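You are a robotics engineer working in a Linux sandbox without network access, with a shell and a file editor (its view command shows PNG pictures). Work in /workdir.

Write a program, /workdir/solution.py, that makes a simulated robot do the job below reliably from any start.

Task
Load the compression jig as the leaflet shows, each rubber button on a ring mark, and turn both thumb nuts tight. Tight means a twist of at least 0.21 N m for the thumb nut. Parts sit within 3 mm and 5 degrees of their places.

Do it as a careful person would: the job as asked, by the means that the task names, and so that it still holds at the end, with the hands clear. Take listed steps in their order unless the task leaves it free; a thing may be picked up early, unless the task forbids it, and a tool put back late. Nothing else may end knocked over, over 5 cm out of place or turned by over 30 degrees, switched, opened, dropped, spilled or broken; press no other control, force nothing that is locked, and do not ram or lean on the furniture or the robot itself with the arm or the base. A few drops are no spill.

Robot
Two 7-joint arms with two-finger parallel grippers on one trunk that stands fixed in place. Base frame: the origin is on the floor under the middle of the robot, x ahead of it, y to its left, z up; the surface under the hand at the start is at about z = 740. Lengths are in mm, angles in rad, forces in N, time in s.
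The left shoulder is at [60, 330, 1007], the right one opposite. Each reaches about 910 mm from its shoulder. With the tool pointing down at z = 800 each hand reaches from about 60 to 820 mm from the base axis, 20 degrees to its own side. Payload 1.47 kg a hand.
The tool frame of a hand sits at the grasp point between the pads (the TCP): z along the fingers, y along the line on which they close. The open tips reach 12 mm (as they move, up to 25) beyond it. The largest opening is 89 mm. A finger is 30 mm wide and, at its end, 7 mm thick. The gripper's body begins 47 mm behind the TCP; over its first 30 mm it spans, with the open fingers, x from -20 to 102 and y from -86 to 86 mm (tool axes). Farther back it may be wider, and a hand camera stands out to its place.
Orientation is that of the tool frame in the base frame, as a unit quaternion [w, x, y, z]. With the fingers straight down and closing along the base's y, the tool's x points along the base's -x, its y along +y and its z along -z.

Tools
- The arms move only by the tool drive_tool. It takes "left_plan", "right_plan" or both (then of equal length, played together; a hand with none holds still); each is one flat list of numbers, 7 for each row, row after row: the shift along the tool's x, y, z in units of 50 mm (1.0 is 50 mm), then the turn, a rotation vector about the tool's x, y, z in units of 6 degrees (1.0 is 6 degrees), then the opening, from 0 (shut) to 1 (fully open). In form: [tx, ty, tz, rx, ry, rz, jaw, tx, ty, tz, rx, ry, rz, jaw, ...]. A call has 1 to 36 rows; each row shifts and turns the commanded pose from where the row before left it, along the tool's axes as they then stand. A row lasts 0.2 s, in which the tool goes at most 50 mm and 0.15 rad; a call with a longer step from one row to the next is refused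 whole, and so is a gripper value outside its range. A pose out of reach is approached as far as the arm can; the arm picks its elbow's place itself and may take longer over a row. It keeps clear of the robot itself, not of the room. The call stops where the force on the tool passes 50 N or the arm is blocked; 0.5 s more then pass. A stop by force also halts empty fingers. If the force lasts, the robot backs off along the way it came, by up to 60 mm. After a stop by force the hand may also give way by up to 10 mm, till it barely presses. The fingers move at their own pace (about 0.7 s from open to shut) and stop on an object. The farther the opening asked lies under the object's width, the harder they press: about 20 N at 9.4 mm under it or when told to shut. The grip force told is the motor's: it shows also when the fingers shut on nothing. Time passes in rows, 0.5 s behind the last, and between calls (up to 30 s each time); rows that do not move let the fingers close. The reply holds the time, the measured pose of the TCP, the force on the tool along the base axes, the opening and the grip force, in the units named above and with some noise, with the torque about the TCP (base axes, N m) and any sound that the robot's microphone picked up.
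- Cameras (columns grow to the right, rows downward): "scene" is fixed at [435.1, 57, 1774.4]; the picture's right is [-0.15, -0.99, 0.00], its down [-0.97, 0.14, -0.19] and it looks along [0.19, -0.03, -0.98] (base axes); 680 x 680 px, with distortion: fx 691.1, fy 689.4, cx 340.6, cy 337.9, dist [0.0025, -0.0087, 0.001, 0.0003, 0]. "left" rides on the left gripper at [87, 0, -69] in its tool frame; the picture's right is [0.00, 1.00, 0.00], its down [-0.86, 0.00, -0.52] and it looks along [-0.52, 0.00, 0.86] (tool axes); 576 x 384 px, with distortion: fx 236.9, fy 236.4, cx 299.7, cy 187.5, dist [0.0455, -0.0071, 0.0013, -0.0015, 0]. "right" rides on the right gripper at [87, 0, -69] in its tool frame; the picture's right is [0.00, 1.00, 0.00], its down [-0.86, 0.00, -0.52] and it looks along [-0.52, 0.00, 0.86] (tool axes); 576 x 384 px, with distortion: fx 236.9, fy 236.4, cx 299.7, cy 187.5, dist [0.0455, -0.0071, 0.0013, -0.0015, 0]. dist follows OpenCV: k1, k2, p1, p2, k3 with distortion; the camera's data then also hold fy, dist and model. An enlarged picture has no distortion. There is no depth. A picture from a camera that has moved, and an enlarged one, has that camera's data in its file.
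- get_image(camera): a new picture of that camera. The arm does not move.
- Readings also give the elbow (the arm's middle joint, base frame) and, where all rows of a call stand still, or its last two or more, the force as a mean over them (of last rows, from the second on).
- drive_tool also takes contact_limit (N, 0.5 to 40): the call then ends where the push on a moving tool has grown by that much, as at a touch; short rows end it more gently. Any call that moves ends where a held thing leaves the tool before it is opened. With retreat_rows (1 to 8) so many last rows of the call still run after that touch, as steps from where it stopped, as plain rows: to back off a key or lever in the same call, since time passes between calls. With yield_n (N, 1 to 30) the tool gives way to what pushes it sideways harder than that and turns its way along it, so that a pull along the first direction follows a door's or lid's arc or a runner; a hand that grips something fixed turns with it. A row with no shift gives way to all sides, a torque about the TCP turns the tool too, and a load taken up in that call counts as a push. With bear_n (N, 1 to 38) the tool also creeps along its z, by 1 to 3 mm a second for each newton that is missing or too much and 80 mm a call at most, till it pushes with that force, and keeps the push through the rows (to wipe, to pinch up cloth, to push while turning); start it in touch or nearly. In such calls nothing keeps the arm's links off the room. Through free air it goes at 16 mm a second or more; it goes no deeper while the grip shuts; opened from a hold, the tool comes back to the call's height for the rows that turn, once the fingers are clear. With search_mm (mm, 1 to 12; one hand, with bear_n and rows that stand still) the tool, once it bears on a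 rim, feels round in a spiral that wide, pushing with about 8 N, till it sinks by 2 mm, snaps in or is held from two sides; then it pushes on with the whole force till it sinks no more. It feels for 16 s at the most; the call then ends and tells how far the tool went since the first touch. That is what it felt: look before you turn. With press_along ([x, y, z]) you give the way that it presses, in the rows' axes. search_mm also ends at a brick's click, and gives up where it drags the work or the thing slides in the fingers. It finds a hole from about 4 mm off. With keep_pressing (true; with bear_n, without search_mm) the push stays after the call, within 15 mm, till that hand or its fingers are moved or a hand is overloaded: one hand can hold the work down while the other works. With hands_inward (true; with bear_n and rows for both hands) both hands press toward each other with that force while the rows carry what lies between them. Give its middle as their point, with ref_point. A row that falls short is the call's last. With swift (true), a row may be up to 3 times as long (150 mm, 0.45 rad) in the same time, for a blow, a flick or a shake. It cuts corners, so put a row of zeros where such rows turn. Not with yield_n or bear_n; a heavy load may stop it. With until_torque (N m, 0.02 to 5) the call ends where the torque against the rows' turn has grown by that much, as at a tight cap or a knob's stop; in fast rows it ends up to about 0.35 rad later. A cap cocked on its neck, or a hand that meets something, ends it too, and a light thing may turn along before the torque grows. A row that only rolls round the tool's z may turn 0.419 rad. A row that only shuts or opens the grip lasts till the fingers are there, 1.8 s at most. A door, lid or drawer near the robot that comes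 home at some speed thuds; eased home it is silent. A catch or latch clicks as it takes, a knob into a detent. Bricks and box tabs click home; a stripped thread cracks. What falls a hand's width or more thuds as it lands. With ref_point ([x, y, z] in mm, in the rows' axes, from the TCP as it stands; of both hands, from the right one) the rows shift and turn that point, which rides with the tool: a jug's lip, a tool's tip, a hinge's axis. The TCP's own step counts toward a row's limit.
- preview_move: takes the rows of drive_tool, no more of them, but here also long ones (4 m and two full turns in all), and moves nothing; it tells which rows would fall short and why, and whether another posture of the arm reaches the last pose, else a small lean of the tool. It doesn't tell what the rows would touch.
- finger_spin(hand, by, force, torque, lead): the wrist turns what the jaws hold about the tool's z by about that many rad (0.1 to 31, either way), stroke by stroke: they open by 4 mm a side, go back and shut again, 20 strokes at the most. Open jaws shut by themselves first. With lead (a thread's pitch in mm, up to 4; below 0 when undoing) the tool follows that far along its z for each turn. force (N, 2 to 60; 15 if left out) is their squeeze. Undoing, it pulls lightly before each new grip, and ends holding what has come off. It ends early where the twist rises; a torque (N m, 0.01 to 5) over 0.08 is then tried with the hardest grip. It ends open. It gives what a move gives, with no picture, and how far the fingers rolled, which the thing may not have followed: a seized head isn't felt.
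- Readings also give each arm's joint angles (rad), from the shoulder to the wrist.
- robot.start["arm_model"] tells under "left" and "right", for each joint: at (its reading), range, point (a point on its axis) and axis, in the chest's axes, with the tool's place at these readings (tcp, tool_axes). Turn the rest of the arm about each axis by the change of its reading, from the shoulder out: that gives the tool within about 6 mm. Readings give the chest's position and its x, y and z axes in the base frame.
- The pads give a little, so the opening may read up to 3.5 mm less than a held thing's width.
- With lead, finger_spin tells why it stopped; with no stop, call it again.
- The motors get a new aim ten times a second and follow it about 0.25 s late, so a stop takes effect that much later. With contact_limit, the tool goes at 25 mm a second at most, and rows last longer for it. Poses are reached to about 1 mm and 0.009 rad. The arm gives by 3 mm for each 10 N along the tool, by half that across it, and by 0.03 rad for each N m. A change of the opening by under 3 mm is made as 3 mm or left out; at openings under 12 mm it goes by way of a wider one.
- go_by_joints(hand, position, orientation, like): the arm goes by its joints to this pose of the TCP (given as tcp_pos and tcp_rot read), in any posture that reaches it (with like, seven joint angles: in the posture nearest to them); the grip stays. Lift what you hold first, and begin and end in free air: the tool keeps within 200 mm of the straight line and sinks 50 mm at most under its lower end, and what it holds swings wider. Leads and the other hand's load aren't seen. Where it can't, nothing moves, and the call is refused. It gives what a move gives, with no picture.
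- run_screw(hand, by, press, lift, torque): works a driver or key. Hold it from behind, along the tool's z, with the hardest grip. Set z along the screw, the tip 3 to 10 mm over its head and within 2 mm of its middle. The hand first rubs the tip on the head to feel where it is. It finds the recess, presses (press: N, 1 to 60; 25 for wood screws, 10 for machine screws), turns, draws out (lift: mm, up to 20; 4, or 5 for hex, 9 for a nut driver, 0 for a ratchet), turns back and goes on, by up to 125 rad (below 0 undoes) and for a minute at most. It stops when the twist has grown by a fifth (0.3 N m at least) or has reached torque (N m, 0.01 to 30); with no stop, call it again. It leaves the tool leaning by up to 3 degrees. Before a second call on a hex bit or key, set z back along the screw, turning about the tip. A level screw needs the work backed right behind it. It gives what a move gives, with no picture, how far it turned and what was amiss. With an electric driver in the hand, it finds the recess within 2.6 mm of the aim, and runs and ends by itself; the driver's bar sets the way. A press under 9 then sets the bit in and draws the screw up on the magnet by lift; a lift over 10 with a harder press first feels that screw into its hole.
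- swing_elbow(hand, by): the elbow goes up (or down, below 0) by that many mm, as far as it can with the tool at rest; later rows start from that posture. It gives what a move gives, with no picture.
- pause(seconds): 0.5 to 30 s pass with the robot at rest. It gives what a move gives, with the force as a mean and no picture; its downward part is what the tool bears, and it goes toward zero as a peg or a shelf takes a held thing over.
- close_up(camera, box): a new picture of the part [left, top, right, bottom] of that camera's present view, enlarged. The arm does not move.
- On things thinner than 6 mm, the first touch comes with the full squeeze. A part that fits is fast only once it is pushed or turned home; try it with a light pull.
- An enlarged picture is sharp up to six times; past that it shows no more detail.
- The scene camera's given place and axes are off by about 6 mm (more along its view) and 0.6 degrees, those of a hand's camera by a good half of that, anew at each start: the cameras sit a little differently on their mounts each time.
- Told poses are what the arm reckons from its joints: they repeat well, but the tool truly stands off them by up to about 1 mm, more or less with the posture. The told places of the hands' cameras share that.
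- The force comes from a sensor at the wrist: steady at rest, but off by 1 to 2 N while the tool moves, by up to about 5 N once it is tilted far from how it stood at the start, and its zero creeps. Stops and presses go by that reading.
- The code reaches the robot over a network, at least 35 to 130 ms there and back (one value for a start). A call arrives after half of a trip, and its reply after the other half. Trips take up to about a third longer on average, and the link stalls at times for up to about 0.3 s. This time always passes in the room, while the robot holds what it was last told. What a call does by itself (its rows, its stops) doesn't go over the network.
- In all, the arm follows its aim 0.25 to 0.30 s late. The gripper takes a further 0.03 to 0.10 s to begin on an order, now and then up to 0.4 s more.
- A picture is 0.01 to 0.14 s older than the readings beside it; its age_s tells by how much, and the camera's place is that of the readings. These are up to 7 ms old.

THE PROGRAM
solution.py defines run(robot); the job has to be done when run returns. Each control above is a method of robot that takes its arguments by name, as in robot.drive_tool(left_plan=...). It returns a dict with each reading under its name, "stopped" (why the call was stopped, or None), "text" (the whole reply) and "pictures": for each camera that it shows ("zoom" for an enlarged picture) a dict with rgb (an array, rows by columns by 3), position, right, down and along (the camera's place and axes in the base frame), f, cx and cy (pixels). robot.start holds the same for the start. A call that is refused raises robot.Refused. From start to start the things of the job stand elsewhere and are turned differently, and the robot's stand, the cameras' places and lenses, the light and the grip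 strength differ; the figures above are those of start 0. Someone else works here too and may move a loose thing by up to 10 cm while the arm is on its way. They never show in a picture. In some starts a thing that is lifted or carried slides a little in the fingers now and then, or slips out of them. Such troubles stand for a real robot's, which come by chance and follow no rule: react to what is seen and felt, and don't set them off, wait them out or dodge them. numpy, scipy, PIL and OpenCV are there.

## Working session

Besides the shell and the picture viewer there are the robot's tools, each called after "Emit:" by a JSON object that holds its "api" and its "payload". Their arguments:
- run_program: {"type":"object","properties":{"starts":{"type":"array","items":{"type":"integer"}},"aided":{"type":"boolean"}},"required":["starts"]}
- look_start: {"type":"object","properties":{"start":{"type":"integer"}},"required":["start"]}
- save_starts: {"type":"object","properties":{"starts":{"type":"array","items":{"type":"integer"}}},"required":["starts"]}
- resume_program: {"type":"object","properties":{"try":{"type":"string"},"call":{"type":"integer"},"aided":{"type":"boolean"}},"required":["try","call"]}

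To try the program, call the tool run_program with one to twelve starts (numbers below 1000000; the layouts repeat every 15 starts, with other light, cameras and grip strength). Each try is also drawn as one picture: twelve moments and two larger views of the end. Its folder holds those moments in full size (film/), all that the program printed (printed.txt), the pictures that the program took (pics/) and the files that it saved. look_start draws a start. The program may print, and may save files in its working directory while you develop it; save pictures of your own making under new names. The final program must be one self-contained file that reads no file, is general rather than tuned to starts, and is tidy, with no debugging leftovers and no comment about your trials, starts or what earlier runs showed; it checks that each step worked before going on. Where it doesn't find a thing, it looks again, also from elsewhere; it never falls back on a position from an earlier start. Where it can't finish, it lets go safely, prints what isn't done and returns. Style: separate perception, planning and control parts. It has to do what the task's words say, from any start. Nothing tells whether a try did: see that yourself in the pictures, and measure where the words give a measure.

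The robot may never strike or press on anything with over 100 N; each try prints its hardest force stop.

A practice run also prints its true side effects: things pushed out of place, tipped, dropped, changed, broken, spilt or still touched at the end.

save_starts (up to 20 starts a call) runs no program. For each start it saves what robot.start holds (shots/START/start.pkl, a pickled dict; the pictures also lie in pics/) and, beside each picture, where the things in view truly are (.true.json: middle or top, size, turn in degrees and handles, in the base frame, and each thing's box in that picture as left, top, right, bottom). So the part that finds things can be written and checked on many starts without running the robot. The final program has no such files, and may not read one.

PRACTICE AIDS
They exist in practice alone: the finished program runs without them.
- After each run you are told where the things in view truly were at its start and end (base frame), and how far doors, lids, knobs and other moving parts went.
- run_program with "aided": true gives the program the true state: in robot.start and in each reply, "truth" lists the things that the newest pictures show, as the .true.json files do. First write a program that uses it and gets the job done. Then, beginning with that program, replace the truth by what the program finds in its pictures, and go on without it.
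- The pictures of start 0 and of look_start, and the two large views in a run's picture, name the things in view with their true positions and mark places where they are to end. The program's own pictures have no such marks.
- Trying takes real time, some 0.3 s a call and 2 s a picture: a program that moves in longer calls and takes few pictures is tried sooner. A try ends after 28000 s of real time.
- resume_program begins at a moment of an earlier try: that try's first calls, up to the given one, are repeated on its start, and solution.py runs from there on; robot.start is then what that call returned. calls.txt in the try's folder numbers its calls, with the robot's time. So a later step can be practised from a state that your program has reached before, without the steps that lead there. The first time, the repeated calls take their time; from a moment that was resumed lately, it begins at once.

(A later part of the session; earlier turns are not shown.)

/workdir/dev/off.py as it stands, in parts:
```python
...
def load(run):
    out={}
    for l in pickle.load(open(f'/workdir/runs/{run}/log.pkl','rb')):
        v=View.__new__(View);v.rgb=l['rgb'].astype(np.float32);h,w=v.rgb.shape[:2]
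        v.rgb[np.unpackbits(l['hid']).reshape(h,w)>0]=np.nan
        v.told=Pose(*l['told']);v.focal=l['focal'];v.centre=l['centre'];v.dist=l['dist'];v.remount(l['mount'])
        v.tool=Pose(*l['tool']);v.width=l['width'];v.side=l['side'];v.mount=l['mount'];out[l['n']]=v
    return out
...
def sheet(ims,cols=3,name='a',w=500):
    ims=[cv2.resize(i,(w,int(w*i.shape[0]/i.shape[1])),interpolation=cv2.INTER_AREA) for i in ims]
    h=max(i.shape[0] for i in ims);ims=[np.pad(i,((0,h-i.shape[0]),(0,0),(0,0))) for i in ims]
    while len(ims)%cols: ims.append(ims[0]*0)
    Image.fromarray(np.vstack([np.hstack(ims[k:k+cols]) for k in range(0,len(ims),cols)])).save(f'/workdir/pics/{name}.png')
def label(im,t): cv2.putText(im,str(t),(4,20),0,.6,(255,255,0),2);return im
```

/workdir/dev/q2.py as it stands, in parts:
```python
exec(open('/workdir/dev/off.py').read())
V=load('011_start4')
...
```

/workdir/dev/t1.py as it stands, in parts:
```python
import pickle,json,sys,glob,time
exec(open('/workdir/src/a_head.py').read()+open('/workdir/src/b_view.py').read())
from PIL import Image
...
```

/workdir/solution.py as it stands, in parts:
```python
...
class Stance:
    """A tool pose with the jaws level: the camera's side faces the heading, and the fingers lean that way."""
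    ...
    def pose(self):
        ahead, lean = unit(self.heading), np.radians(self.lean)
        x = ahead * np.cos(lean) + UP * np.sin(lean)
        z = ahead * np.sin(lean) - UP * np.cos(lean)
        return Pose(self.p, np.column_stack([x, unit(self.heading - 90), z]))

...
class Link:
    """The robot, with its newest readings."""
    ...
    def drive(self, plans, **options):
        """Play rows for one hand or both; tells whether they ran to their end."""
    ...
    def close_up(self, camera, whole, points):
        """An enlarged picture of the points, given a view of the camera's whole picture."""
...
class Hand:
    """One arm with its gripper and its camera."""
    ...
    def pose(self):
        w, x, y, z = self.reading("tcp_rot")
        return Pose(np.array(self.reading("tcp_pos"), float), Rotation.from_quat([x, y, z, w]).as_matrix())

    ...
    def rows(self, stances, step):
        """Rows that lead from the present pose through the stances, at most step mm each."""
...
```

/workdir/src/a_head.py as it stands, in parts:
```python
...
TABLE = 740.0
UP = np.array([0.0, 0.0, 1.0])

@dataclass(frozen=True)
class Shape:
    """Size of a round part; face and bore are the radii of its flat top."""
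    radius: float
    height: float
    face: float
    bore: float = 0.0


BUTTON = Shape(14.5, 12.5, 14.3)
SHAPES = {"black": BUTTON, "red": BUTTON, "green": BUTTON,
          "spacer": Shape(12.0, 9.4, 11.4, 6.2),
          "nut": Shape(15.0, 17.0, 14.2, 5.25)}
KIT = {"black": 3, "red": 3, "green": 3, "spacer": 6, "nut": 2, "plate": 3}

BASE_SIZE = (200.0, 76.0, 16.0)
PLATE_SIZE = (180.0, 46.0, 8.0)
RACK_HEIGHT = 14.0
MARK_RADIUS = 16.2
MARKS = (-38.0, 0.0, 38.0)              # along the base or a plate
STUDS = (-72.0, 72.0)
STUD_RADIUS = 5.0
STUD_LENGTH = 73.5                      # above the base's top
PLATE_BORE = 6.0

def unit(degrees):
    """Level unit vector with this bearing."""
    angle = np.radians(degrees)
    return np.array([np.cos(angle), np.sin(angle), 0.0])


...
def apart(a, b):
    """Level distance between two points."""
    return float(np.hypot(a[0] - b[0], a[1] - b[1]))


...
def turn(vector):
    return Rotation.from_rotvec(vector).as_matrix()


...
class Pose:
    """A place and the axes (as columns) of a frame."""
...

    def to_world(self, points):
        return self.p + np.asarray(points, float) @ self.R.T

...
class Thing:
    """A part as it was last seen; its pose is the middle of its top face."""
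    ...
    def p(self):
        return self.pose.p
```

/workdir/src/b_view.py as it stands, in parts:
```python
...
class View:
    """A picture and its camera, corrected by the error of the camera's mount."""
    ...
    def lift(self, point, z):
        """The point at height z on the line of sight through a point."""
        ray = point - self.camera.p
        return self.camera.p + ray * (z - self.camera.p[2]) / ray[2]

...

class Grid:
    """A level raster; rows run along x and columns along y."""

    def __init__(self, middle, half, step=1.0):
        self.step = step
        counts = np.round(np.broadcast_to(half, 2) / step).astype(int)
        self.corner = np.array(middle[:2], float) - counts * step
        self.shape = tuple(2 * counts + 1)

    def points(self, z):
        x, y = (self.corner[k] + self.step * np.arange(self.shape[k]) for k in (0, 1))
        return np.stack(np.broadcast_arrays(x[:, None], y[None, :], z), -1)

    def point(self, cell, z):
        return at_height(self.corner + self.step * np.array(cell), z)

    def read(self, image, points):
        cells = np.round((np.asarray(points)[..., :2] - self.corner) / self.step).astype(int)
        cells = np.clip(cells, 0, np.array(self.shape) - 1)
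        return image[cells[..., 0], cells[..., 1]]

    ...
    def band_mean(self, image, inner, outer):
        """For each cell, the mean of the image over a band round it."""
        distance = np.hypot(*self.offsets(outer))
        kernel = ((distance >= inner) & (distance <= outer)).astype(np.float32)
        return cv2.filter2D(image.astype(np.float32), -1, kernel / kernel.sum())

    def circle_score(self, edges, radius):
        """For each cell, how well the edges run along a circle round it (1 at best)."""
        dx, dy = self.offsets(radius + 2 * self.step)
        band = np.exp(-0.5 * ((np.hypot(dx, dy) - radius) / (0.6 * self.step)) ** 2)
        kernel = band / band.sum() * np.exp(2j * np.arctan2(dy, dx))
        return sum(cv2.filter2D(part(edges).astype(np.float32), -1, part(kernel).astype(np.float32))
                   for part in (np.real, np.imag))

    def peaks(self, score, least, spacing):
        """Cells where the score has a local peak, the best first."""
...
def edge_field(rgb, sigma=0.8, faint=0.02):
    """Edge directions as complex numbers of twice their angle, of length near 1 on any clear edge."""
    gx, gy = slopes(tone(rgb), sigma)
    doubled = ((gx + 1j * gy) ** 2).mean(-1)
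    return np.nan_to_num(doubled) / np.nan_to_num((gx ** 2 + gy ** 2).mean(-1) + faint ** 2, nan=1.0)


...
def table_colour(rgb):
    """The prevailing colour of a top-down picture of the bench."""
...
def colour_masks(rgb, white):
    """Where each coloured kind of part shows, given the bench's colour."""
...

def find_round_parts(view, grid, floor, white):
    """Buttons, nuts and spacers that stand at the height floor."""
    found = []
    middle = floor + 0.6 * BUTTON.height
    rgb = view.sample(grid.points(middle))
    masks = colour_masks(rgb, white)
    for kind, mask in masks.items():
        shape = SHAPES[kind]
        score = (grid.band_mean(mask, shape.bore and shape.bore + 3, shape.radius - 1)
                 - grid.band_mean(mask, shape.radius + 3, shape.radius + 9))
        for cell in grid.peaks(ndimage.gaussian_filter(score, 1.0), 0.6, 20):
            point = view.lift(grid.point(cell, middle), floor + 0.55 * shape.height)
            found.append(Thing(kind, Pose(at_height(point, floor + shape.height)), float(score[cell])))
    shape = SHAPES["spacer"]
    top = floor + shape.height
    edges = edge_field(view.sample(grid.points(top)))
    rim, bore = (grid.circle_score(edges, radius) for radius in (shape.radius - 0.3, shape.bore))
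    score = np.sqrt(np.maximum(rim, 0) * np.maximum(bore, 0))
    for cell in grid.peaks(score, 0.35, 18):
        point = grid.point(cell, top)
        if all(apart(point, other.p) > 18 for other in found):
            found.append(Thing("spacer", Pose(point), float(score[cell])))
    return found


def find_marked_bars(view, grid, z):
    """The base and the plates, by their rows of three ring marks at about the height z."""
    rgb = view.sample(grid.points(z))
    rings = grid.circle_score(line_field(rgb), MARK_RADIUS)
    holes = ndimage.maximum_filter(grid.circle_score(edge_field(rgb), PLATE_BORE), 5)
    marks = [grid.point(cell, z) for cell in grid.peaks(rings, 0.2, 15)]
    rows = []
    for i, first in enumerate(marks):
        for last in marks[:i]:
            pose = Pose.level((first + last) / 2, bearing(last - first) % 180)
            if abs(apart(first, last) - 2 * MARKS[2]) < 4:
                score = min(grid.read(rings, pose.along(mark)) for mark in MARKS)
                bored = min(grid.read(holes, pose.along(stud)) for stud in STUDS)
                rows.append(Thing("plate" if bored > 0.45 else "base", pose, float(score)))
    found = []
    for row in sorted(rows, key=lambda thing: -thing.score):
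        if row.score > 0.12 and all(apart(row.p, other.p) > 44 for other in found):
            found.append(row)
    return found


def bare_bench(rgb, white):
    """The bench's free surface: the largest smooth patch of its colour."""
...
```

Emit:
{"api": "run_program", "payload": {"starts": [4], "aided": true}}

```text
start 4: the program ran to its end; ended at 108 s after 91 calls; force stops 0; side effects: none; picture: runs/012_start4/film.png
truly, at the start (base frame, mm): jig base middle [758.0, -15.0, 785.0], turned -90.0 degrees; rubber button middle [592.0, -194.0, 746.0], turned -93.0 degrees; rubber button middle [665.0, -241.0, 746.0], turned -90.0 degrees; rubber button middle [794.0, -347.0, 746.0], turned -121.0 degrees; spacer ring middle [674.0, 47.0, 745.0], turned -84.0 degrees; spacer ring middle [592.0, 64.0, 745.0], turned -87.0 degrees; steel plate middle [600.0, 223.0, 758.0], turned -82.0 degrees; rubber button middle [641.0, -188.0, 746.0], turned -103.0 degrees; rubber button middle [563.0, -269.0, 746.0], turned -125.0 degrees; rubber button middle [769.0, -184.0, 746.0], turned -80.0 degrees; spacer ring middle [540.0, 13.0, 745.0], turned -80.0 degrees; spacer ring middle [635.0, -1.0, 745.0], turned -88.0 degrees; steel plate middle [679.0, 233.0, 758.0], turned -82.0 degrees; rubber button middle [717.0, -368.0, 746.0], turned -109.0 degrees; rubber button middle [700.0, -170.0, 746.0], turned -97.0 degrees; rubber button middle [769.0, -257.0, 746.0], turned -108.0 degrees
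truly, at the end (base frame, mm): jig base middle [758.0, -15.0, 785.0], turned -90.0 degrees; rubber button middle [592.0, -194.0, 746.0], turned -93.0 degrees; rubber button middle [665.0, -241.0, 746.0], turned -90.0 degrees; rubber button middle [794.0, -347.0, 746.0], turned -121.0 degrees; spacer ring middle [674.0, 47.0, 745.0], turned -84.0 degrees; spacer ring middle [592.0, 64.0, 745.0], turned -87.0 degrees; steel plate middle [600.0, 223.0, 758.0], turned -82.0 degrees; rubber button middle [641.0, -188.0, 746.0], turned -103.0 degrees; rubber button middle [563.0, -269.0, 746.0], turned -125.0 degrees; rubber button middle [769.0, -184.0, 746.0], turned -80.0 degrees; spacer ring middle [540.0, 13.0, 745.0], turned -80.0 degrees; spacer ring middle [635.0, -1.0, 745.0], turned -88.0 degrees; steel plate middle [679.0, 233.0, 758.0], turned -82.0 degrees; rubber button middle [717.0, -368.0, 746.0], turned -109.0 degrees; rubber button middle [700.0, -170.0, 746.0], turned -97.0 degrees; rubber button middle [769.0, -257.0, 746.0], turned -108.0 degrees
['stopped', 'text', 'taken', 'truth']
after [-0.4  1.7 -0.1] [0.3 0.4 0.2]
[ 0.19 -0.2   0.96] [ 0.01 -0.2  -0.06] [ 0.   0.  -0.1] [0. 0. 0.]
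[ 0.16 -0.82  0.55] [-0.36  0.02  0.75] [0.  0.1 0. ] [0. 0. 0.]
[ 0.74  0.54 -0.4 ] [ 0.06  0.66 -0.7 ] [ 0.1 -0.1  0.2] [0. 0. 0.]
[-0.9  -0.44  0.03] [-0.1  -0.76 -0.03] [-0.1  0.  -0.2] [0. 0. 0.]
[-0.88 -0.08 -0.47] [0.08 0.08 0.47] [-0.1  0.   0. ] [0. 0. 0.]
[-0.76 -0.56 -0.33] [-0.24  0.16 -0.67] [0.  0.1 0.2] [0. 0. 0.]
[ 0.36  0.92 -0.11] [0.74 0.48 0.21] [-0.1 -0.1  0. ] [0. 0. 0.]
[ 0.88 -0.43  0.23] [ 0.02 -0.67 -0.33] [0.  0.  0.1] [0. 0. 0.]
[ 0.77  0.08 -0.63] [-0.77 -0.08  0.63] [-0.1  0.   0. ] [0. 0. 0.]
[-0.88 -0.43  0.21] [ 0.98  0.43 -0.21] [0. 0. 0.] [0. 0. 0.]
1 0 err [0.48 0.44 0.48] [0.04 0.01 0.01] late [0.06 0.06 0.12] ang [0. 0. 0.]
1 2 err [0.36 0.57 0.38] [-0.05  0.01 -0.02] late [0.   0.04 0.05] ang [0. 0. 0.]
3 0 err [0.48 0.52 0.3 ] [-0.05 -0.01 -0.04] late [0.09 0.17 0.13] ang [0. 0. 0.]
12 0 err [0.25 0.28 0.21] [ 0.05 -0.    0.01] late [0.1  0.21 0.24] ang [0. 0. 0.]
[-0. -0. -8.] [ 0.  -0.3 -0.1]
[-0. -0. -8.] [ 0.3 -0.2  0.5]
[0. 0. 8.] [-0.2  0.2 -0.2]
[0. 0. 8.] [-0.4  0.  -0.1]
[-0. -0. -8.] [0.4 0.2 0.5]
[-0. -0. -8.] [ 0.3 -0.2  0.4]
[0. 0. 8.] [-0.5  0.  -0.2]
[0. 0. 8.] [ 0.1  0.1 -0.4]
```

```bash
cd /workdir; python - <<'E'
import re
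p='src/a_head.py';s=open(p).read()
s=s.replace('''RACK_HEIGHT = 14.0
''','''LAYER_HEIGHT = BUTTON.height + PLATE_SIZE[2]
RACK_HEIGHT = 14.0
''')
s=s.replace('''def unit(degrees):''','''def height_of(kind):
    return PLATE_SIZE[2] if kind == "plate" else SHAPES[kind].height


def width_of(kind):
    return PLATE_SIZE[1] if kind == "plate" else 2 * SHAPES[kind].radius


def unit(degrees):''')
s=s.replace('''    def to_world(self, points):''','''    def turned(self, degrees):
        return Pose(self.p, turn(UP * np.radians(degrees)) @ self.R)

    def to_world(self, points):''')
s=s.replace('''        return self.pose.p

''','''        return self.pose.p

    @property
    def floor(self):
        return self.p[2] - height_of(self.kind)

''',1)
open(p,'w').write(s)

p='src/b_view.py';s=open(p).read()
s=s.replace('''class Grid:''','''class Mosaic(View):
    """Several enlarged pictures from one place, read as one."""

    def __init__(self, pictures, mount):
        super().__init__(pictures[0], mount)
        self.others = [View(picture, mount) for picture in pictures[1:]]

    def sample(self, points):
        colours = super().sample(points)
        for other in self.others:
            colours = np.where(np.isnan(colours), other.sample(points), colours)
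        return colours


class Grid:''')
a=s.index('def find_round_parts');b=s.index('def find_marked_bars')
s=s[:a]+'''def find_round_parts(view, grid, floor, white):
    """Buttons, nuts and spacers that stand at the height floor."""
    found = []
    for kind, shape in SHAPES.items():
        top = floor + shape.height
        rgb = view.sample(grid.points(top))
        edges = edge_field(rgb)
        rim = np.maximum(grid.circle_score(edges, shape.radius - 0.3), 0)
        if kind == "spacer":
            score = np.sqrt(rim * np.maximum(grid.circle_score(edges, shape.bore), 0))
        else:
            filled = grid.band_mean(colour_masks(rgb, white)[kind], shape.bore and shape.bore + 3, shape.radius - 1)
            score = filled ** 3 * np.sqrt(rim)
        for cell in grid.peaks(score, 0.45, 18):
            found.append(Thing(kind, Pose(grid.point(cell, top)), float(score[cell])))
    kept = []
    for thing in sorted(found, key=lambda thing: (thing.kind == "spacer", -thing.score)):
        if all(apart(thing.p, other.p) > 18 for other in kept):
            kept.append(thing)
    return kept


'''+s[b:]
s+='''
@dataclass
class Survey:
    """What one look at the bench shows."""
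    grid: Grid
    bare: np.ndarray
    things: list


def survey_bench(view, grid):
    """The base, the plates and the round parts on the bench, the clearest first."""
    rgb = view.sample(grid.points(TABLE))
    white = table_colour(rgb)
    bare = bare_bench(rgb, white)
    open_ground = grid.band_mean(bare, 22, 44)
    parts = [part for part in find_round_parts(view, grid, TABLE, white) if grid.read(open_ground, part.p) > 0.12]
    bars = find_marked_bars(view, grid, TABLE + RACK_HEIGHT + PLATE_SIZE[2] - 3)
    for bar in bars:
        z = TABLE + (BASE_SIZE[2] if bar.kind == "base" else RACK_HEIGHT + PLATE_SIZE[2])
        bar.pose = Pose(view.lift(bar.p, z), bar.pose.R)
    return Survey(grid, bare, sorted(parts + bars, key=lambda thing: -thing.score))

'''
open(p,'w').write(s)
E
cat > dev/e7.py <<'E'
def run(robot):
    import pickle
    link=Link(robot);H={s:Hand(link,s) for s in('left','right')}
    link.drive({s:h.rows([Stance(np.array([330,430 if s=='left' else -430,930.]),-60 if s=='left' else 60,0)],42) for s,h in H.items()})
    whole=View(robot.start['pictures']['scene'])
    P=[link.close_up('scene',whole,Grid((700,y),(235,225),5).points(TABLE)[::94,::90].reshape(-1,3)) for y in(160,-250)]
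    pickle.dump(P,open('scene.pkl','wb'))
E
cat src/*.py dev/e7.py > solution.py
```

```text
(no output)
```

Emit:
{"api": "run_program", "payload": {"starts": [3000,3001,3002,3003,3004,3005,3006,3007], "aided": true}}

```text
start 3000: the program ran to its end; ended at 7 s after 3 calls; force stops 0; side effects: none; picture: runs/013_start3000/film.png
truly, at the start (base frame, mm): jig base middle [758.0, -15.0, 785.0], turned -90.0 degrees; rubber button middle [619.0, -177.0, 746.0], turned -78.0 degrees; rubber button middle [570.0, -150.0, 746.0], turned -88.0 degrees; rubber button middle [862.0, -235.0, 746.0], turned -67.0 degrees; spacer ring middle [534.0, 43.0, 745.0], turned -93.0 degrees; spacer ring middle [620.0, 90.0, 745.0], turned -91.0 degrees; steel plate middle [581.0, 238.0, 758.0], turned -95.0 degrees; rubber button middle [704.0, -238.0, 746.0], turned -66.0 degrees; rubber button middle [750.0, -325.0, 746.0], turned -79.0 degrees; rubber button middle [755.0, -161.0, 746.0], turned -61.0 degrees; spacer ring middle [529.0, -21.0, 745.0], turned -92.0 degrees; spacer ring middle [583.0, 11.0, 745.0], turned -108.0 degrees; steel plate middle [660.0, 230.0, 758.0], turned -95.0 degrees; rubber button middle [526.0, -200.0, 746.0], turned -74.0 degrees; rubber button middle [701.0, -185.0, 746.0], turned -96.0 degrees; rubber button middle [771.0, -277.0, 746.0], turned -91.0 degrees
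truly, at the end (base frame, mm): jig base middle [758.0, -15.0, 785.0], turned -90.0 degrees; rubber button middle [619.0, -177.0, 746.0], turned -78.0 degrees; rubber button middle [570.0, -150.0, 746.0], turned -88.0 degrees; rubber button middle [862.0, -235.0, 746.0], turned -67.0 degrees; spacer ring middle [534.0, 43.0, 745.0], turned -93.0 degrees; spacer ring middle [620.0, 90.0, 745.0], turned -91.0 degrees; steel plate middle [581.0, 238.0, 758.0], turned -95.0 degrees; rubber button middle [704.0, -238.0, 746.0], turned -66.0 degrees; rubber button middle [750.0, -325.0, 746.0], turned -79.0 degrees; rubber button middle [755.0, -161.0, 746.0], turned -61.0 degrees; spacer ring middle [529.0, -21.0, 745.0], turned -92.0 degrees; spacer ring middle [583.0, 11.0, 745.0], turned -108.0 degrees; steel plate middle [660.0, 230.0, 758.0], turned -95.0 degrees; rubber button middle [526.0, -200.0, 746.0], turned -74.0 degrees; rubber button middle [701.0, -185.0, 746.0], turned -96.0 degrees; rubber button middle [771.0, -277.0, 746.0], turned -91.0 degrees

start 3001: the program ran to its end; ended at 4 s after 3 calls; force stops 0; side effects: none; picture: runs/013_start3001/film.png
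truly, at the start (base frame, mm): jig base middle [758.0, -15.0, 785.0], turned -90.0 degrees; rubber button middle [619.0, -185.0, 746.0], turned -105.0 degrees; rubber button middle [707.0, -241.0, 746.0], turned -100.0 degrees; rubber button middle [804.0, -339.0, 746.0], turned -90.0 degrees; spacer ring middle [516.0, 39.0, 745.0], turned -90.0 degrees; spacer ring middle [668.0, 65.0, 745.0], turned -75.0 degrees; steel plate middle [593.0, 207.0, 758.0], turned -84.0 degrees; rubber button middle [594.0, -238.0, 746.0], turned -97.0 degrees; rubber button middle [714.0, -300.0, 746.0], turned -79.0 degrees; rubber button middle [768.0, -172.0, 746.0], turned -101.0 degrees; spacer ring middle [675.0, -116.0, 745.0], turned -116.0 degrees; spacer ring middle [647.0, 7.0, 745.0], turned -105.0 degrees; steel plate middle [673.0, 215.0, 758.0], turned -84.0 degrees; rubber button middle [530.0, -226.0, 746.0], turned -88.0 degrees; rubber button middle [566.0, -55.0, 746.0], turned -91.0 degrees; rubber button middle [784.0, -223.0, 746.0], turned -79.0 degrees
truly, at the end (base frame, mm): jig base middle [758.0, -15.0, 785.0], turned -90.0 degrees; rubber button middle [619.0, -185.0, 746.0], turned -105.0 degrees; rubber button middle [707.0, -241.0, 746.0], turned -100.0 degrees; rubber button middle [804.0, -339.0, 746.0], turned -90.0 degrees; spacer ring middle [516.0, 39.0, 745.0], turned -90.0 degrees; spacer ring middle [668.0, 65.0, 745.0], turned -75.0 degrees; steel plate middle [593.0, 207.0, 758.0], turned -84.0 degrees; rubber button middle [594.0, -238.0, 746.0], turned -97.0 degrees; rubber button middle [714.0, -300.0, 746.0], turned -79.0 degrees; rubber button middle [768.0, -172.0, 746.0], turned -101.0 degrees; spacer ring middle [675.0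, -116.0, 745.0], turned -116.0 degrees; spacer ring middle [647.0, 7.0, 745.0], turned -105.0 degrees; steel plate middle [673.0, 215.0, 758.0], turned -84.0 degrees; rubber button middle [530.0, -226.0, 746.0], turned -88.0 degrees; rubber button middle [566.0, -55.0, 746.0], turned -91.0 degrees; rubber button middle [784.0, -223.0, 746.0], turned -79.0 degrees

start 3002: the program ran to its end; ended at 4 s after 3 calls; force stops 0; side effects: none; picture: runs/013_start3002/film.png
truly, at the start (base frame, mm): jig base middle [758.0, -15.0, 785.0], turned -90.0 degrees; rubber button middle [583.0, -69.0, 746.0], turned -63.0 degrees; rubber button middle [820.0, -284.0, 746.0], turned -75.0 degrees; rubber button middle [781.0, -336.0, 746.0], turned -68.0 degrees; spacer ring middle [682.0, 78.0, 745.0], turned -72.0 degrees; spacer ring middle [688.0, -34.0, 745.0], turned -80.0 degrees; steel plate middle [569.0, 245.0, 758.0], turned -98.0 degrees; rubber button middle [634.0, -215.0, 746.0], turned -96.0 degrees; rubber button middle [570.0, -225.0, 746.0], turned -109.0 degrees; rubber button middle [678.0, -111.0, 746.0], turned -91.0 degrees; spacer ring middle [598.0, 97.0, 745.0], turned -97.0 degrees; spacer ring middle [636.0, 36.0, 745.0], turned -102.0 degrees; steel plate middle [648.0, 233.0, 758.0], turned -98.0 degrees; rubber button middle [711.0, -363.0, 746.0], turned -96.0 degrees; rubber button middle [752.0, -188.0, 746.0], turned -54.0 degrees; rubber button middle [744.0, -268.0, 746.0], turned -83.0 degrees
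truly, at the end (base frame, mm): jig base middle [758.0, -15.0, 785.0], turned -90.0 degrees; rubber button middle [583.0, -69.0, 746.0], turned -63.0 degrees; rubber button middle [820.0, -284.0, 746.0], turned -75.0 degrees; rubber button middle [781.0, -336.0, 746.0], turned -68.0 degrees; spacer ring middle [682.0, 78.0, 745.0], turned -72.0 degrees; spacer ring middle [688.0, -34.0, 745.0], turned -80.0 degrees; steel plate middle [569.0, 245.0, 758.0], turned -98.0 degrees; rubber button middle [634.0, -215.0, 746.0], turned -96.0 degrees; rubber button middle [570.0, -225.0, 746.0], turned -109.0 degrees; rubber button middle [678.0, -111.0, 746.0], turned -91.0 degrees; spacer ring middle [598.0, 97.0, 745.0], turned -97.0 degrees; spacer ring middle [636.0, 36.0, 745.0], turned -102.0 degrees; steel plate middle [648.0, 233.0, 758.0], turned -98.0 degrees; rubber button middle [711.0, -363.0, 746.0], turned -96.0 degrees; rubber button middle [752.0, -188.0, 746.0], turned -54.0 degrees; rubber button middle [744.0, -268.0, 746.0], turned -83.0 degrees

start 3003: the program ran to its end; ended at 4 s after 3 calls; force stops 0; side effects: none; picture: runs/013_start3003/film.png
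truly, at the start (base frame, mm): jig base middle [758.0, -15.0, 785.0], turned -90.0 degrees; rubber button middle [534.0, -107.0, 746.0], turned -76.0 degrees; rubber button middle [675.0, -242.0, 746.0], turned -65.0 degrees; rubber button middle [878.0, -248.0, 746.0], turned -86.0 degrees; spacer ring middle [678.0, 82.0, 745.0], turned -101.0 degrees; spacer ring middle [681.0, 16.0, 745.0], turned -86.0 degrees; steel plate middle [583.0, 249.0, 758.0], turned -99.0 degrees; rubber button middle [543.0, -233.0, 746.0], turned -92.0 degrees; rubber button middle [692.0, -326.0, 746.0], turned -88.0 degrees; rubber button middle [834.0, -196.0, 746.0], turned -76.0 degrees; spacer ring middle [589.0, 59.0, 745.0], turned -113.0 degrees; spacer ring middle [636.0, 14.0, 745.0], turned -112.0 degrees; steel plate middle [662.0, 237.0, 758.0], turned -99.0 degrees; rubber button middle [624.0, -340.0, 746.0], turned -110.0 degrees; rubber button middle [732.0, -146.0, 746.0], turned -94.0 degrees; rubber button middle [774.0, -257.0, 746.0], turned -95.0 degrees
truly, at the end (base frame, mm): jig base middle [758.0, -15.0, 785.0], turned -90.0 degrees; rubber button middle [534.0, -107.0, 746.0], turned -76.0 degrees; rubber button middle [675.0, -242.0, 746.0], turned -65.0 degrees; rubber button middle [878.0, -248.0, 746.0], turned -86.0 degrees; spacer ring middle [678.0, 82.0, 745.0], turned -101.0 degrees; spacer ring middle [681.0, 16.0, 745.0], turned -86.0 degrees; steel plate middle [583.0, 249.0, 758.0], turned -99.0 degrees; rubber button middle [543.0, -233.0, 746.0], turned -92.0 degrees; rubber button middle [692.0, -326.0, 746.0], turned -88.0 degrees; rubber button middle [834.0, -196.0, 746.0], turned -76.0 degrees; spacer ring middle [589.0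, 59.0, 745.0], turned -113.0 degrees; spacer ring middle [636.0, 14.0, 745.0], turned -112.0 degrees; steel plate middle [662.0, 237.0, 758.0], turned -99.0 degrees; rubber button middle [624.0, -340.0, 746.0], turned -110.0 degrees; rubber button middle [732.0, -146.0, 746.0], turned -94.0 degrees; rubber button middle [774.0, -257.0, 746.0], turned -95.0 degrees

start 3004: the program ran to its end; ended at 4 s after 3 calls; force stops 0; side effects: none; picture: runs/013_start3004/film.png
truly, at the start (base frame, mm): jig base middle [758.0, -15.0, 785.0], turned -90.0 degrees; rubber button middle [592.0, -194.0, 746.0], turned -93.0 degrees; rubber button middle [666.0, -241.0, 746.0], turned -90.0 degrees; rubber button middle [794.0, -346.0, 746.0], turned -121.0 degrees; spacer ring middle [674.0, 47.0, 745.0], turned -84.0 degrees; spacer ring middle [592.0, 64.0, 745.0], turned -87.0 degrees; steel plate middle [600.0, 223.0, 758.0], turned -82.0 degrees; rubber button middle [641.0, -188.0, 746.0], turned -103.0 degrees; rubber button middle [563.0, -269.0, 746.0], turned -125.0 degrees; rubber button middle [769.0, -184.0, 746.0], turned -80.0 degrees; spacer ring middle [540.0, 13.0, 745.0], turned -80.0 degrees; spacer ring middle [635.0, -1.0, 745.0], turned -87.0 degrees; steel plate middle [679.0, 234.0, 758.0], turned -82.0 degrees; rubber button middle [717.0, -367.0, 746.0], turned -109.0 degrees; rubber button middle [700.0, -170.0, 746.0], turned -97.0 degrees; rubber button middle [769.0, -256.0, 746.0], turned -108.0 degrees
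truly, at the end (base frame, mm): jig base middle [758.0, -15.0, 785.0], turned -90.0 degrees; rubber button middle [592.0, -194.0, 746.0], turned -93.0 degrees; rubber button middle [666.0, -241.0, 746.0], turned -90.0 degrees; rubber button middle [794.0, -346.0, 746.0], turned -121.0 degrees; spacer ring middle [674.0, 47.0, 745.0], turned -84.0 degrees; spacer ring middle [592.0, 64.0, 745.0], turned -87.0 degrees; steel plate middle [600.0, 223.0, 758.0], turned -82.0 degrees; rubber button middle [641.0, -188.0, 746.0], turned -103.0 degrees; rubber button middle [563.0, -269.0, 746.0], turned -125.0 degrees; rubber button middle [769.0, -184.0, 746.0], turned -80.0 degrees; spacer ring middle [540.0, 13.0, 745.0], turned -80.0 degrees; spacer ring middle [635.0, -1.0, 745.0], turned -87.0 degrees; steel plate middle [679.0, 234.0, 758.0], turned -82.0 degrees; rubber button middle [717.0, -367.0, 746.0], turned -109.0 degrees; rubber button middle [700.0, -170.0, 746.0], turned -97.0 degrees; rubber button middle [769.0, -256.0, 746.0], turned -108.0 degrees

start 3005: the program ran to its end; ended at 4 s after 3 calls; force stops 0; side effects: none; picture: runs/013_start3005/film.png
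truly, at the start (base frame, mm): jig base middle [758.0, -15.0, 785.0], turned -90.0 degrees; rubber button middle [613.0, -183.0, 746.0], turned -61.0 degrees; rubber button middle [711.0, -255.0, 746.0], turned -86.0 degrees; rubber button middle [838.0, -216.0, 746.0], turned -99.0 degrees; spacer ring middle [524.0, -1.0, 745.0], turned -96.0 degrees; spacer ring middle [669.0, 70.0, 745.0], turned -83.0 degrees; steel plate middle [571.0, 245.0, 758.0], turned -101.0 degrees; rubber button middle [531.0, -206.0, 746.0], turned -100.0 degrees; rubber button middle [730.0, -318.0, 746.0], turned -102.0 degrees; rubber button middle [761.0, -189.0, 746.0], turned -78.0 degrees; spacer ring middle [674.0, 5.0, 745.0], turned -94.0 degrees; spacer ring middle [614.0, 3.0, 745.0], turned -79.0 degrees; steel plate middle [650.0, 230.0, 758.0], turned -101.0 degrees; rubber button middle [611.0, -332.0, 746.0], turned -54.0 degrees; rubber button middle [708.0, -178.0, 746.0], turned -82.0 degrees; rubber button middle [795.0, -273.0, 746.0], turned -120.0 degrees
truly, at the end (base frame, mm): jig base middle [758.0, -15.0, 785.0], turned -90.0 degrees; rubber button middle [613.0, -183.0, 746.0], turned -61.0 degrees; rubber button middle [711.0, -255.0, 746.0], turned -86.0 degrees; rubber button middle [838.0, -216.0, 746.0], turned -99.0 degrees; spacer ring middle [524.0, -1.0, 745.0], turned -96.0 degrees; spacer ring middle [669.0, 70.0, 745.0], turned -83.0 degrees; steel plate middle [571.0, 245.0, 758.0], turned -101.0 degrees; rubber button middle [531.0, -206.0, 746.0], turned -100.0 degrees; rubber button middle [730.0, -318.0, 746.0], turned -102.0 degrees; rubber button middle [761.0, -189.0, 746.0], turned -78.0 degrees; spacer ring middle [674.0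, 5.0, 745.0], turned -94.0 degrees; spacer ring middle [614.0, 3.0, 745.0], turned -79.0 degrees; steel plate middle [650.0, 230.0, 758.0], turned -101.0 degrees; rubber button middle [611.0, -332.0, 746.0], turned -54.0 degrees; rubber button middle [708.0, -178.0, 746.0], turned -82.0 degrees; rubber button middle [795.0, -273.0, 746.0], turned -120.0 degrees

start 3006: the program ran to its end; ended at 7 s after 3 calls; force stops 0; side effects: none; picture: runs/013_start3006/film.png
truly, at the start (base frame, mm): jig base middle [758.0, -15.0, 785.0], turned -90.0 degrees; rubber button middle [606.0, -165.0, 746.0], turned -103.0 degrees; rubber button middle [553.0, -204.0, 746.0], turned -90.0 degrees; rubber button middle [816.0, -202.0, 746.0], turned -91.0 degrees; spacer ring middle [553.0, 113.0, 745.0], turned -65.0 degrees; spacer ring middle [674.0, -7.0, 745.0], turned -97.0 degrees; steel plate middle [623.0, 236.0, 758.0], turned -97.0 degrees; rubber button middle [639.0, -224.0, 746.0], turned -85.0 degrees; rubber button middle [703.0, -243.0, 746.0], turned -89.0 degrees; rubber button middle [755.0, -191.0, 746.0], turned -92.0 degrees; spacer ring middle [631.0, 65.0, 745.0], turned -106.0 degrees; spacer ring middle [692.0, 88.0, 745.0], turned -92.0 degrees; steel plate middle [702.0, 226.0, 758.0], turned -97.0 degrees; rubber button middle [689.0, -342.0, 746.0], turned -90.0 degrees; rubber button middle [691.0, -159.0, 746.0], turned -91.0 degrees; rubber button middle [769.0, -268.0, 746.0], turned -98.0 degrees
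truly, at the end (base frame, mm): jig base middle [758.0, -15.0, 785.0], turned -90.0 degrees; rubber button middle [606.0, -165.0, 746.0], turned -103.0 degrees; rubber button middle [553.0, -204.0, 746.0], turned -90.0 degrees; rubber button middle [816.0, -202.0, 746.0], turned -91.0 degrees; spacer ring middle [553.0, 113.0, 745.0], turned -65.0 degrees; spacer ring middle [674.0, -7.0, 745.0], turned -97.0 degrees; steel plate middle [623.0, 236.0, 758.0], turned -97.0 degrees; rubber button middle [639.0, -224.0, 746.0], turned -85.0 degrees; rubber button middle [703.0, -243.0, 746.0], turned -89.0 degrees; rubber button middle [755.0, -191.0, 746.0], turned -92.0 degrees; spacer ring middle [631.0, 65.0, 745.0], turned -106.0 degrees; spacer ring middle [692.0, 88.0, 745.0], turned -92.0 degrees; steel plate middle [702.0, 226.0, 758.0], turned -97.0 degrees; rubber button middle [689.0, -342.0, 746.0], turned -90.0 degrees; rubber button middle [691.0, -159.0, 746.0], turned -91.0 degrees; rubber button middle [769.0, -268.0, 746.0], turned -98.0 degrees

start 3007: the program ran to its end; ended at 4 s after 3 calls; force stops 0; side effects: none; picture: runs/013_start3007/film.png
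truly, at the start (base frame, mm): jig base middle [758.0, -15.0, 785.0], turned -90.0 degrees; rubber button middle [579.0, -139.0, 746.0], turned -91.0 degrees; rubber button middle [815.0, -284.0, 746.0], turned -100.0 degrees; rubber button middle [754.0, -340.0, 746.0], turned -73.0 degrees; spacer ring middle [539.0, 83.0, 745.0], turned -53.0 degrees; spacer ring middle [674.0, -28.0, 745.0], turned -101.0 degrees; steel plate middle [610.0, 229.0, 758.0], turned -89.0 degrees; rubber button middle [623.0, -217.0, 746.0], turned -69.0 degrees; rubber button middle [697.0, -247.0, 746.0], turned -117.0 degrees; rubber button middle [766.0, -179.0, 746.0], turned -93.0 degrees; spacer ring middle [585.0, 31.0, 745.0], turned -53.0 degrees; spacer ring middle [664.0, 51.0, 745.0], turned -90.0 degrees; steel plate middle [690.0, 231.0, 758.0], turned -89.0 degrees; rubber button middle [545.0, -292.0, 746.0], turned -64.0 degrees; rubber button middle [690.0, -171.0, 746.0], turned -97.0 degrees; rubber button middle [761.0, -283.0, 746.0], turned -65.0 degrees
truly, at the end (base frame, mm): jig base middle [758.0, -15.0, 785.0], turned -90.0 degrees; rubber button middle [579.0, -139.0, 746.0], turned -91.0 degrees; rubber button middle [815.0, -284.0, 746.0], turned -100.0 degrees; rubber button middle [754.0, -340.0, 746.0], turned -73.0 degrees; spacer ring middle [539.0, 83.0, 745.0], turned -53.0 degrees; spacer ring middle [674.0, -28.0, 745.0], turned -101.0 degrees; steel plate middle [610.0, 229.0, 758.0], turned -89.0 degrees; rubber button middle [623.0, -217.0, 746.0], turned -69.0 degrees; rubber button middle [697.0, -247.0, 746.0], turned -117.0 degrees; rubber button middle [766.0, -179.0, 746.0], turned -93.0 degrees; spacer ring middle [585.0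, 31.0, 745.0], turned -53.0 degrees; spacer ring middle [664.0, 51.0, 745.0], turned -90.0 degrees; steel plate middle [690.0, 231.0, 758.0], turned -89.0 degrees; rubber button middle [545.0, -292.0, 746.0], turned -64.0 degrees; rubber button middle [690.0, -171.0, 746.0], turned -97.0 degrees; rubber button middle [761.0, -283.0, 746.0], turned -65.0 degrees
```

```bash
cd /workdir; cat > dev/t2.py <<'E'
exec(open('/workdir/dev/off.py').read())
from collections import Counter
T=[]
def one(i,v,show):
    t=time.time();g=Grid((700,-45),(235,430));S=survey_bench(v,g)
    d={k:[round(f.score,2) for f in S.things if f.kind==k] for k in list(KIT)+['base']}
    print(i,{k:(s[:KIT.get(k,1)][-1:],s[KIT.get(k,1):],'MISS') if len(s)<KIT.get(k,1) else (s[KIT.get(k,1)-1],*s[KIT.get(k,1):][:2]) for k,s in d.items()},round(time.time()-t,1))
    if not show: return
    im=np.nan_to_num(v.sample(g.points(TABLE))).clip(0,255).astype(np.uint8).copy();im[S.bare]=im[S.bare]*np.array([.7,.8,1.])
    for f in S.things:
        a,b=((f.p[:2]-g.corner)).astype(int);cv2.circle(im,(b,a),20,(255,0,255),1);cv2.putText(im,f.kind[:2]+'%.1f'%f.score,(b-20,a-20),0,.6,(255,255,0),2)
    T.append(label(im,i))
for i in range(3000,3008):
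    one(i,Mosaic(pickle.load(open(f'/workdir/runs/013_start{i}/scene.pkl','rb')),np.zeros(6)),i in(3000,3003,3005,3006))
sheet(T,2,w=780)
E
python dev/t2.py
```

```text
3000 {'black': (0.93, 0.56), 'red': (0.96, 0.65), 'green': (0.94,), 'spacer': (0.78,), 'nut': (0.92,), 'plate': (0.56,), 'base': (0.72,)} 1.2
3001 {'black': (0.94,), 'red': (0.95,), 'green': (0.93,), 'spacer': (0.77,), 'nut': (0.97,), 'plate': (0.42,), 'base': (0.69,)} 1.2
3002 {'black': (0.94, 0.55), 'red': (0.96, 0.46), 'green': (0.95,), 'spacer': (0.82,), 'nut': (0.94,), 'plate': (0.51,), 'base': (0.71, 0.19, 0.18)} 1.2
3003 {'black': (0.93, 0.56), 'red': (0.93, 0.46), 'green': (0.94,), 'spacer': (0.76,), 'nut': (0.96,), 'plate': (0.48,), 'base': (0.64, 0.18, 0.17)} 1.2
3004 {'black': (0.93, 0.5), 'red': (0.96,), 'green': (0.94,), 'spacer': (0.8, 0.45), 'nut': (0.96,), 'plate': (0.6,), 'base': (0.53, 0.24, 0.15)} 1.2
3005 {'black': (0.94, 0.6), 'red': (0.96,), 'green': (0.94,), 'spacer': (0.77,), 'nut': (0.94,), 'plate': (0.64,), 'base': (0.68,)} 1.2
3006 {'black': (0.94, 0.56), 'red': (0.96,), 'green': (0.95,), 'spacer': (0.78, 0.5), 'nut': (0.97,), 'plate': (0.66,), 'base': (0.54, 0.15, 0.12)} 1.2
3007 {'black': (0.94, 0.54), 'red': (0.95,), 'green': (0.93,), 'spacer': (0.79,), 'nut': (0.97,), 'plate': (0.5,), 'base': (0.77,)} 1.2
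```

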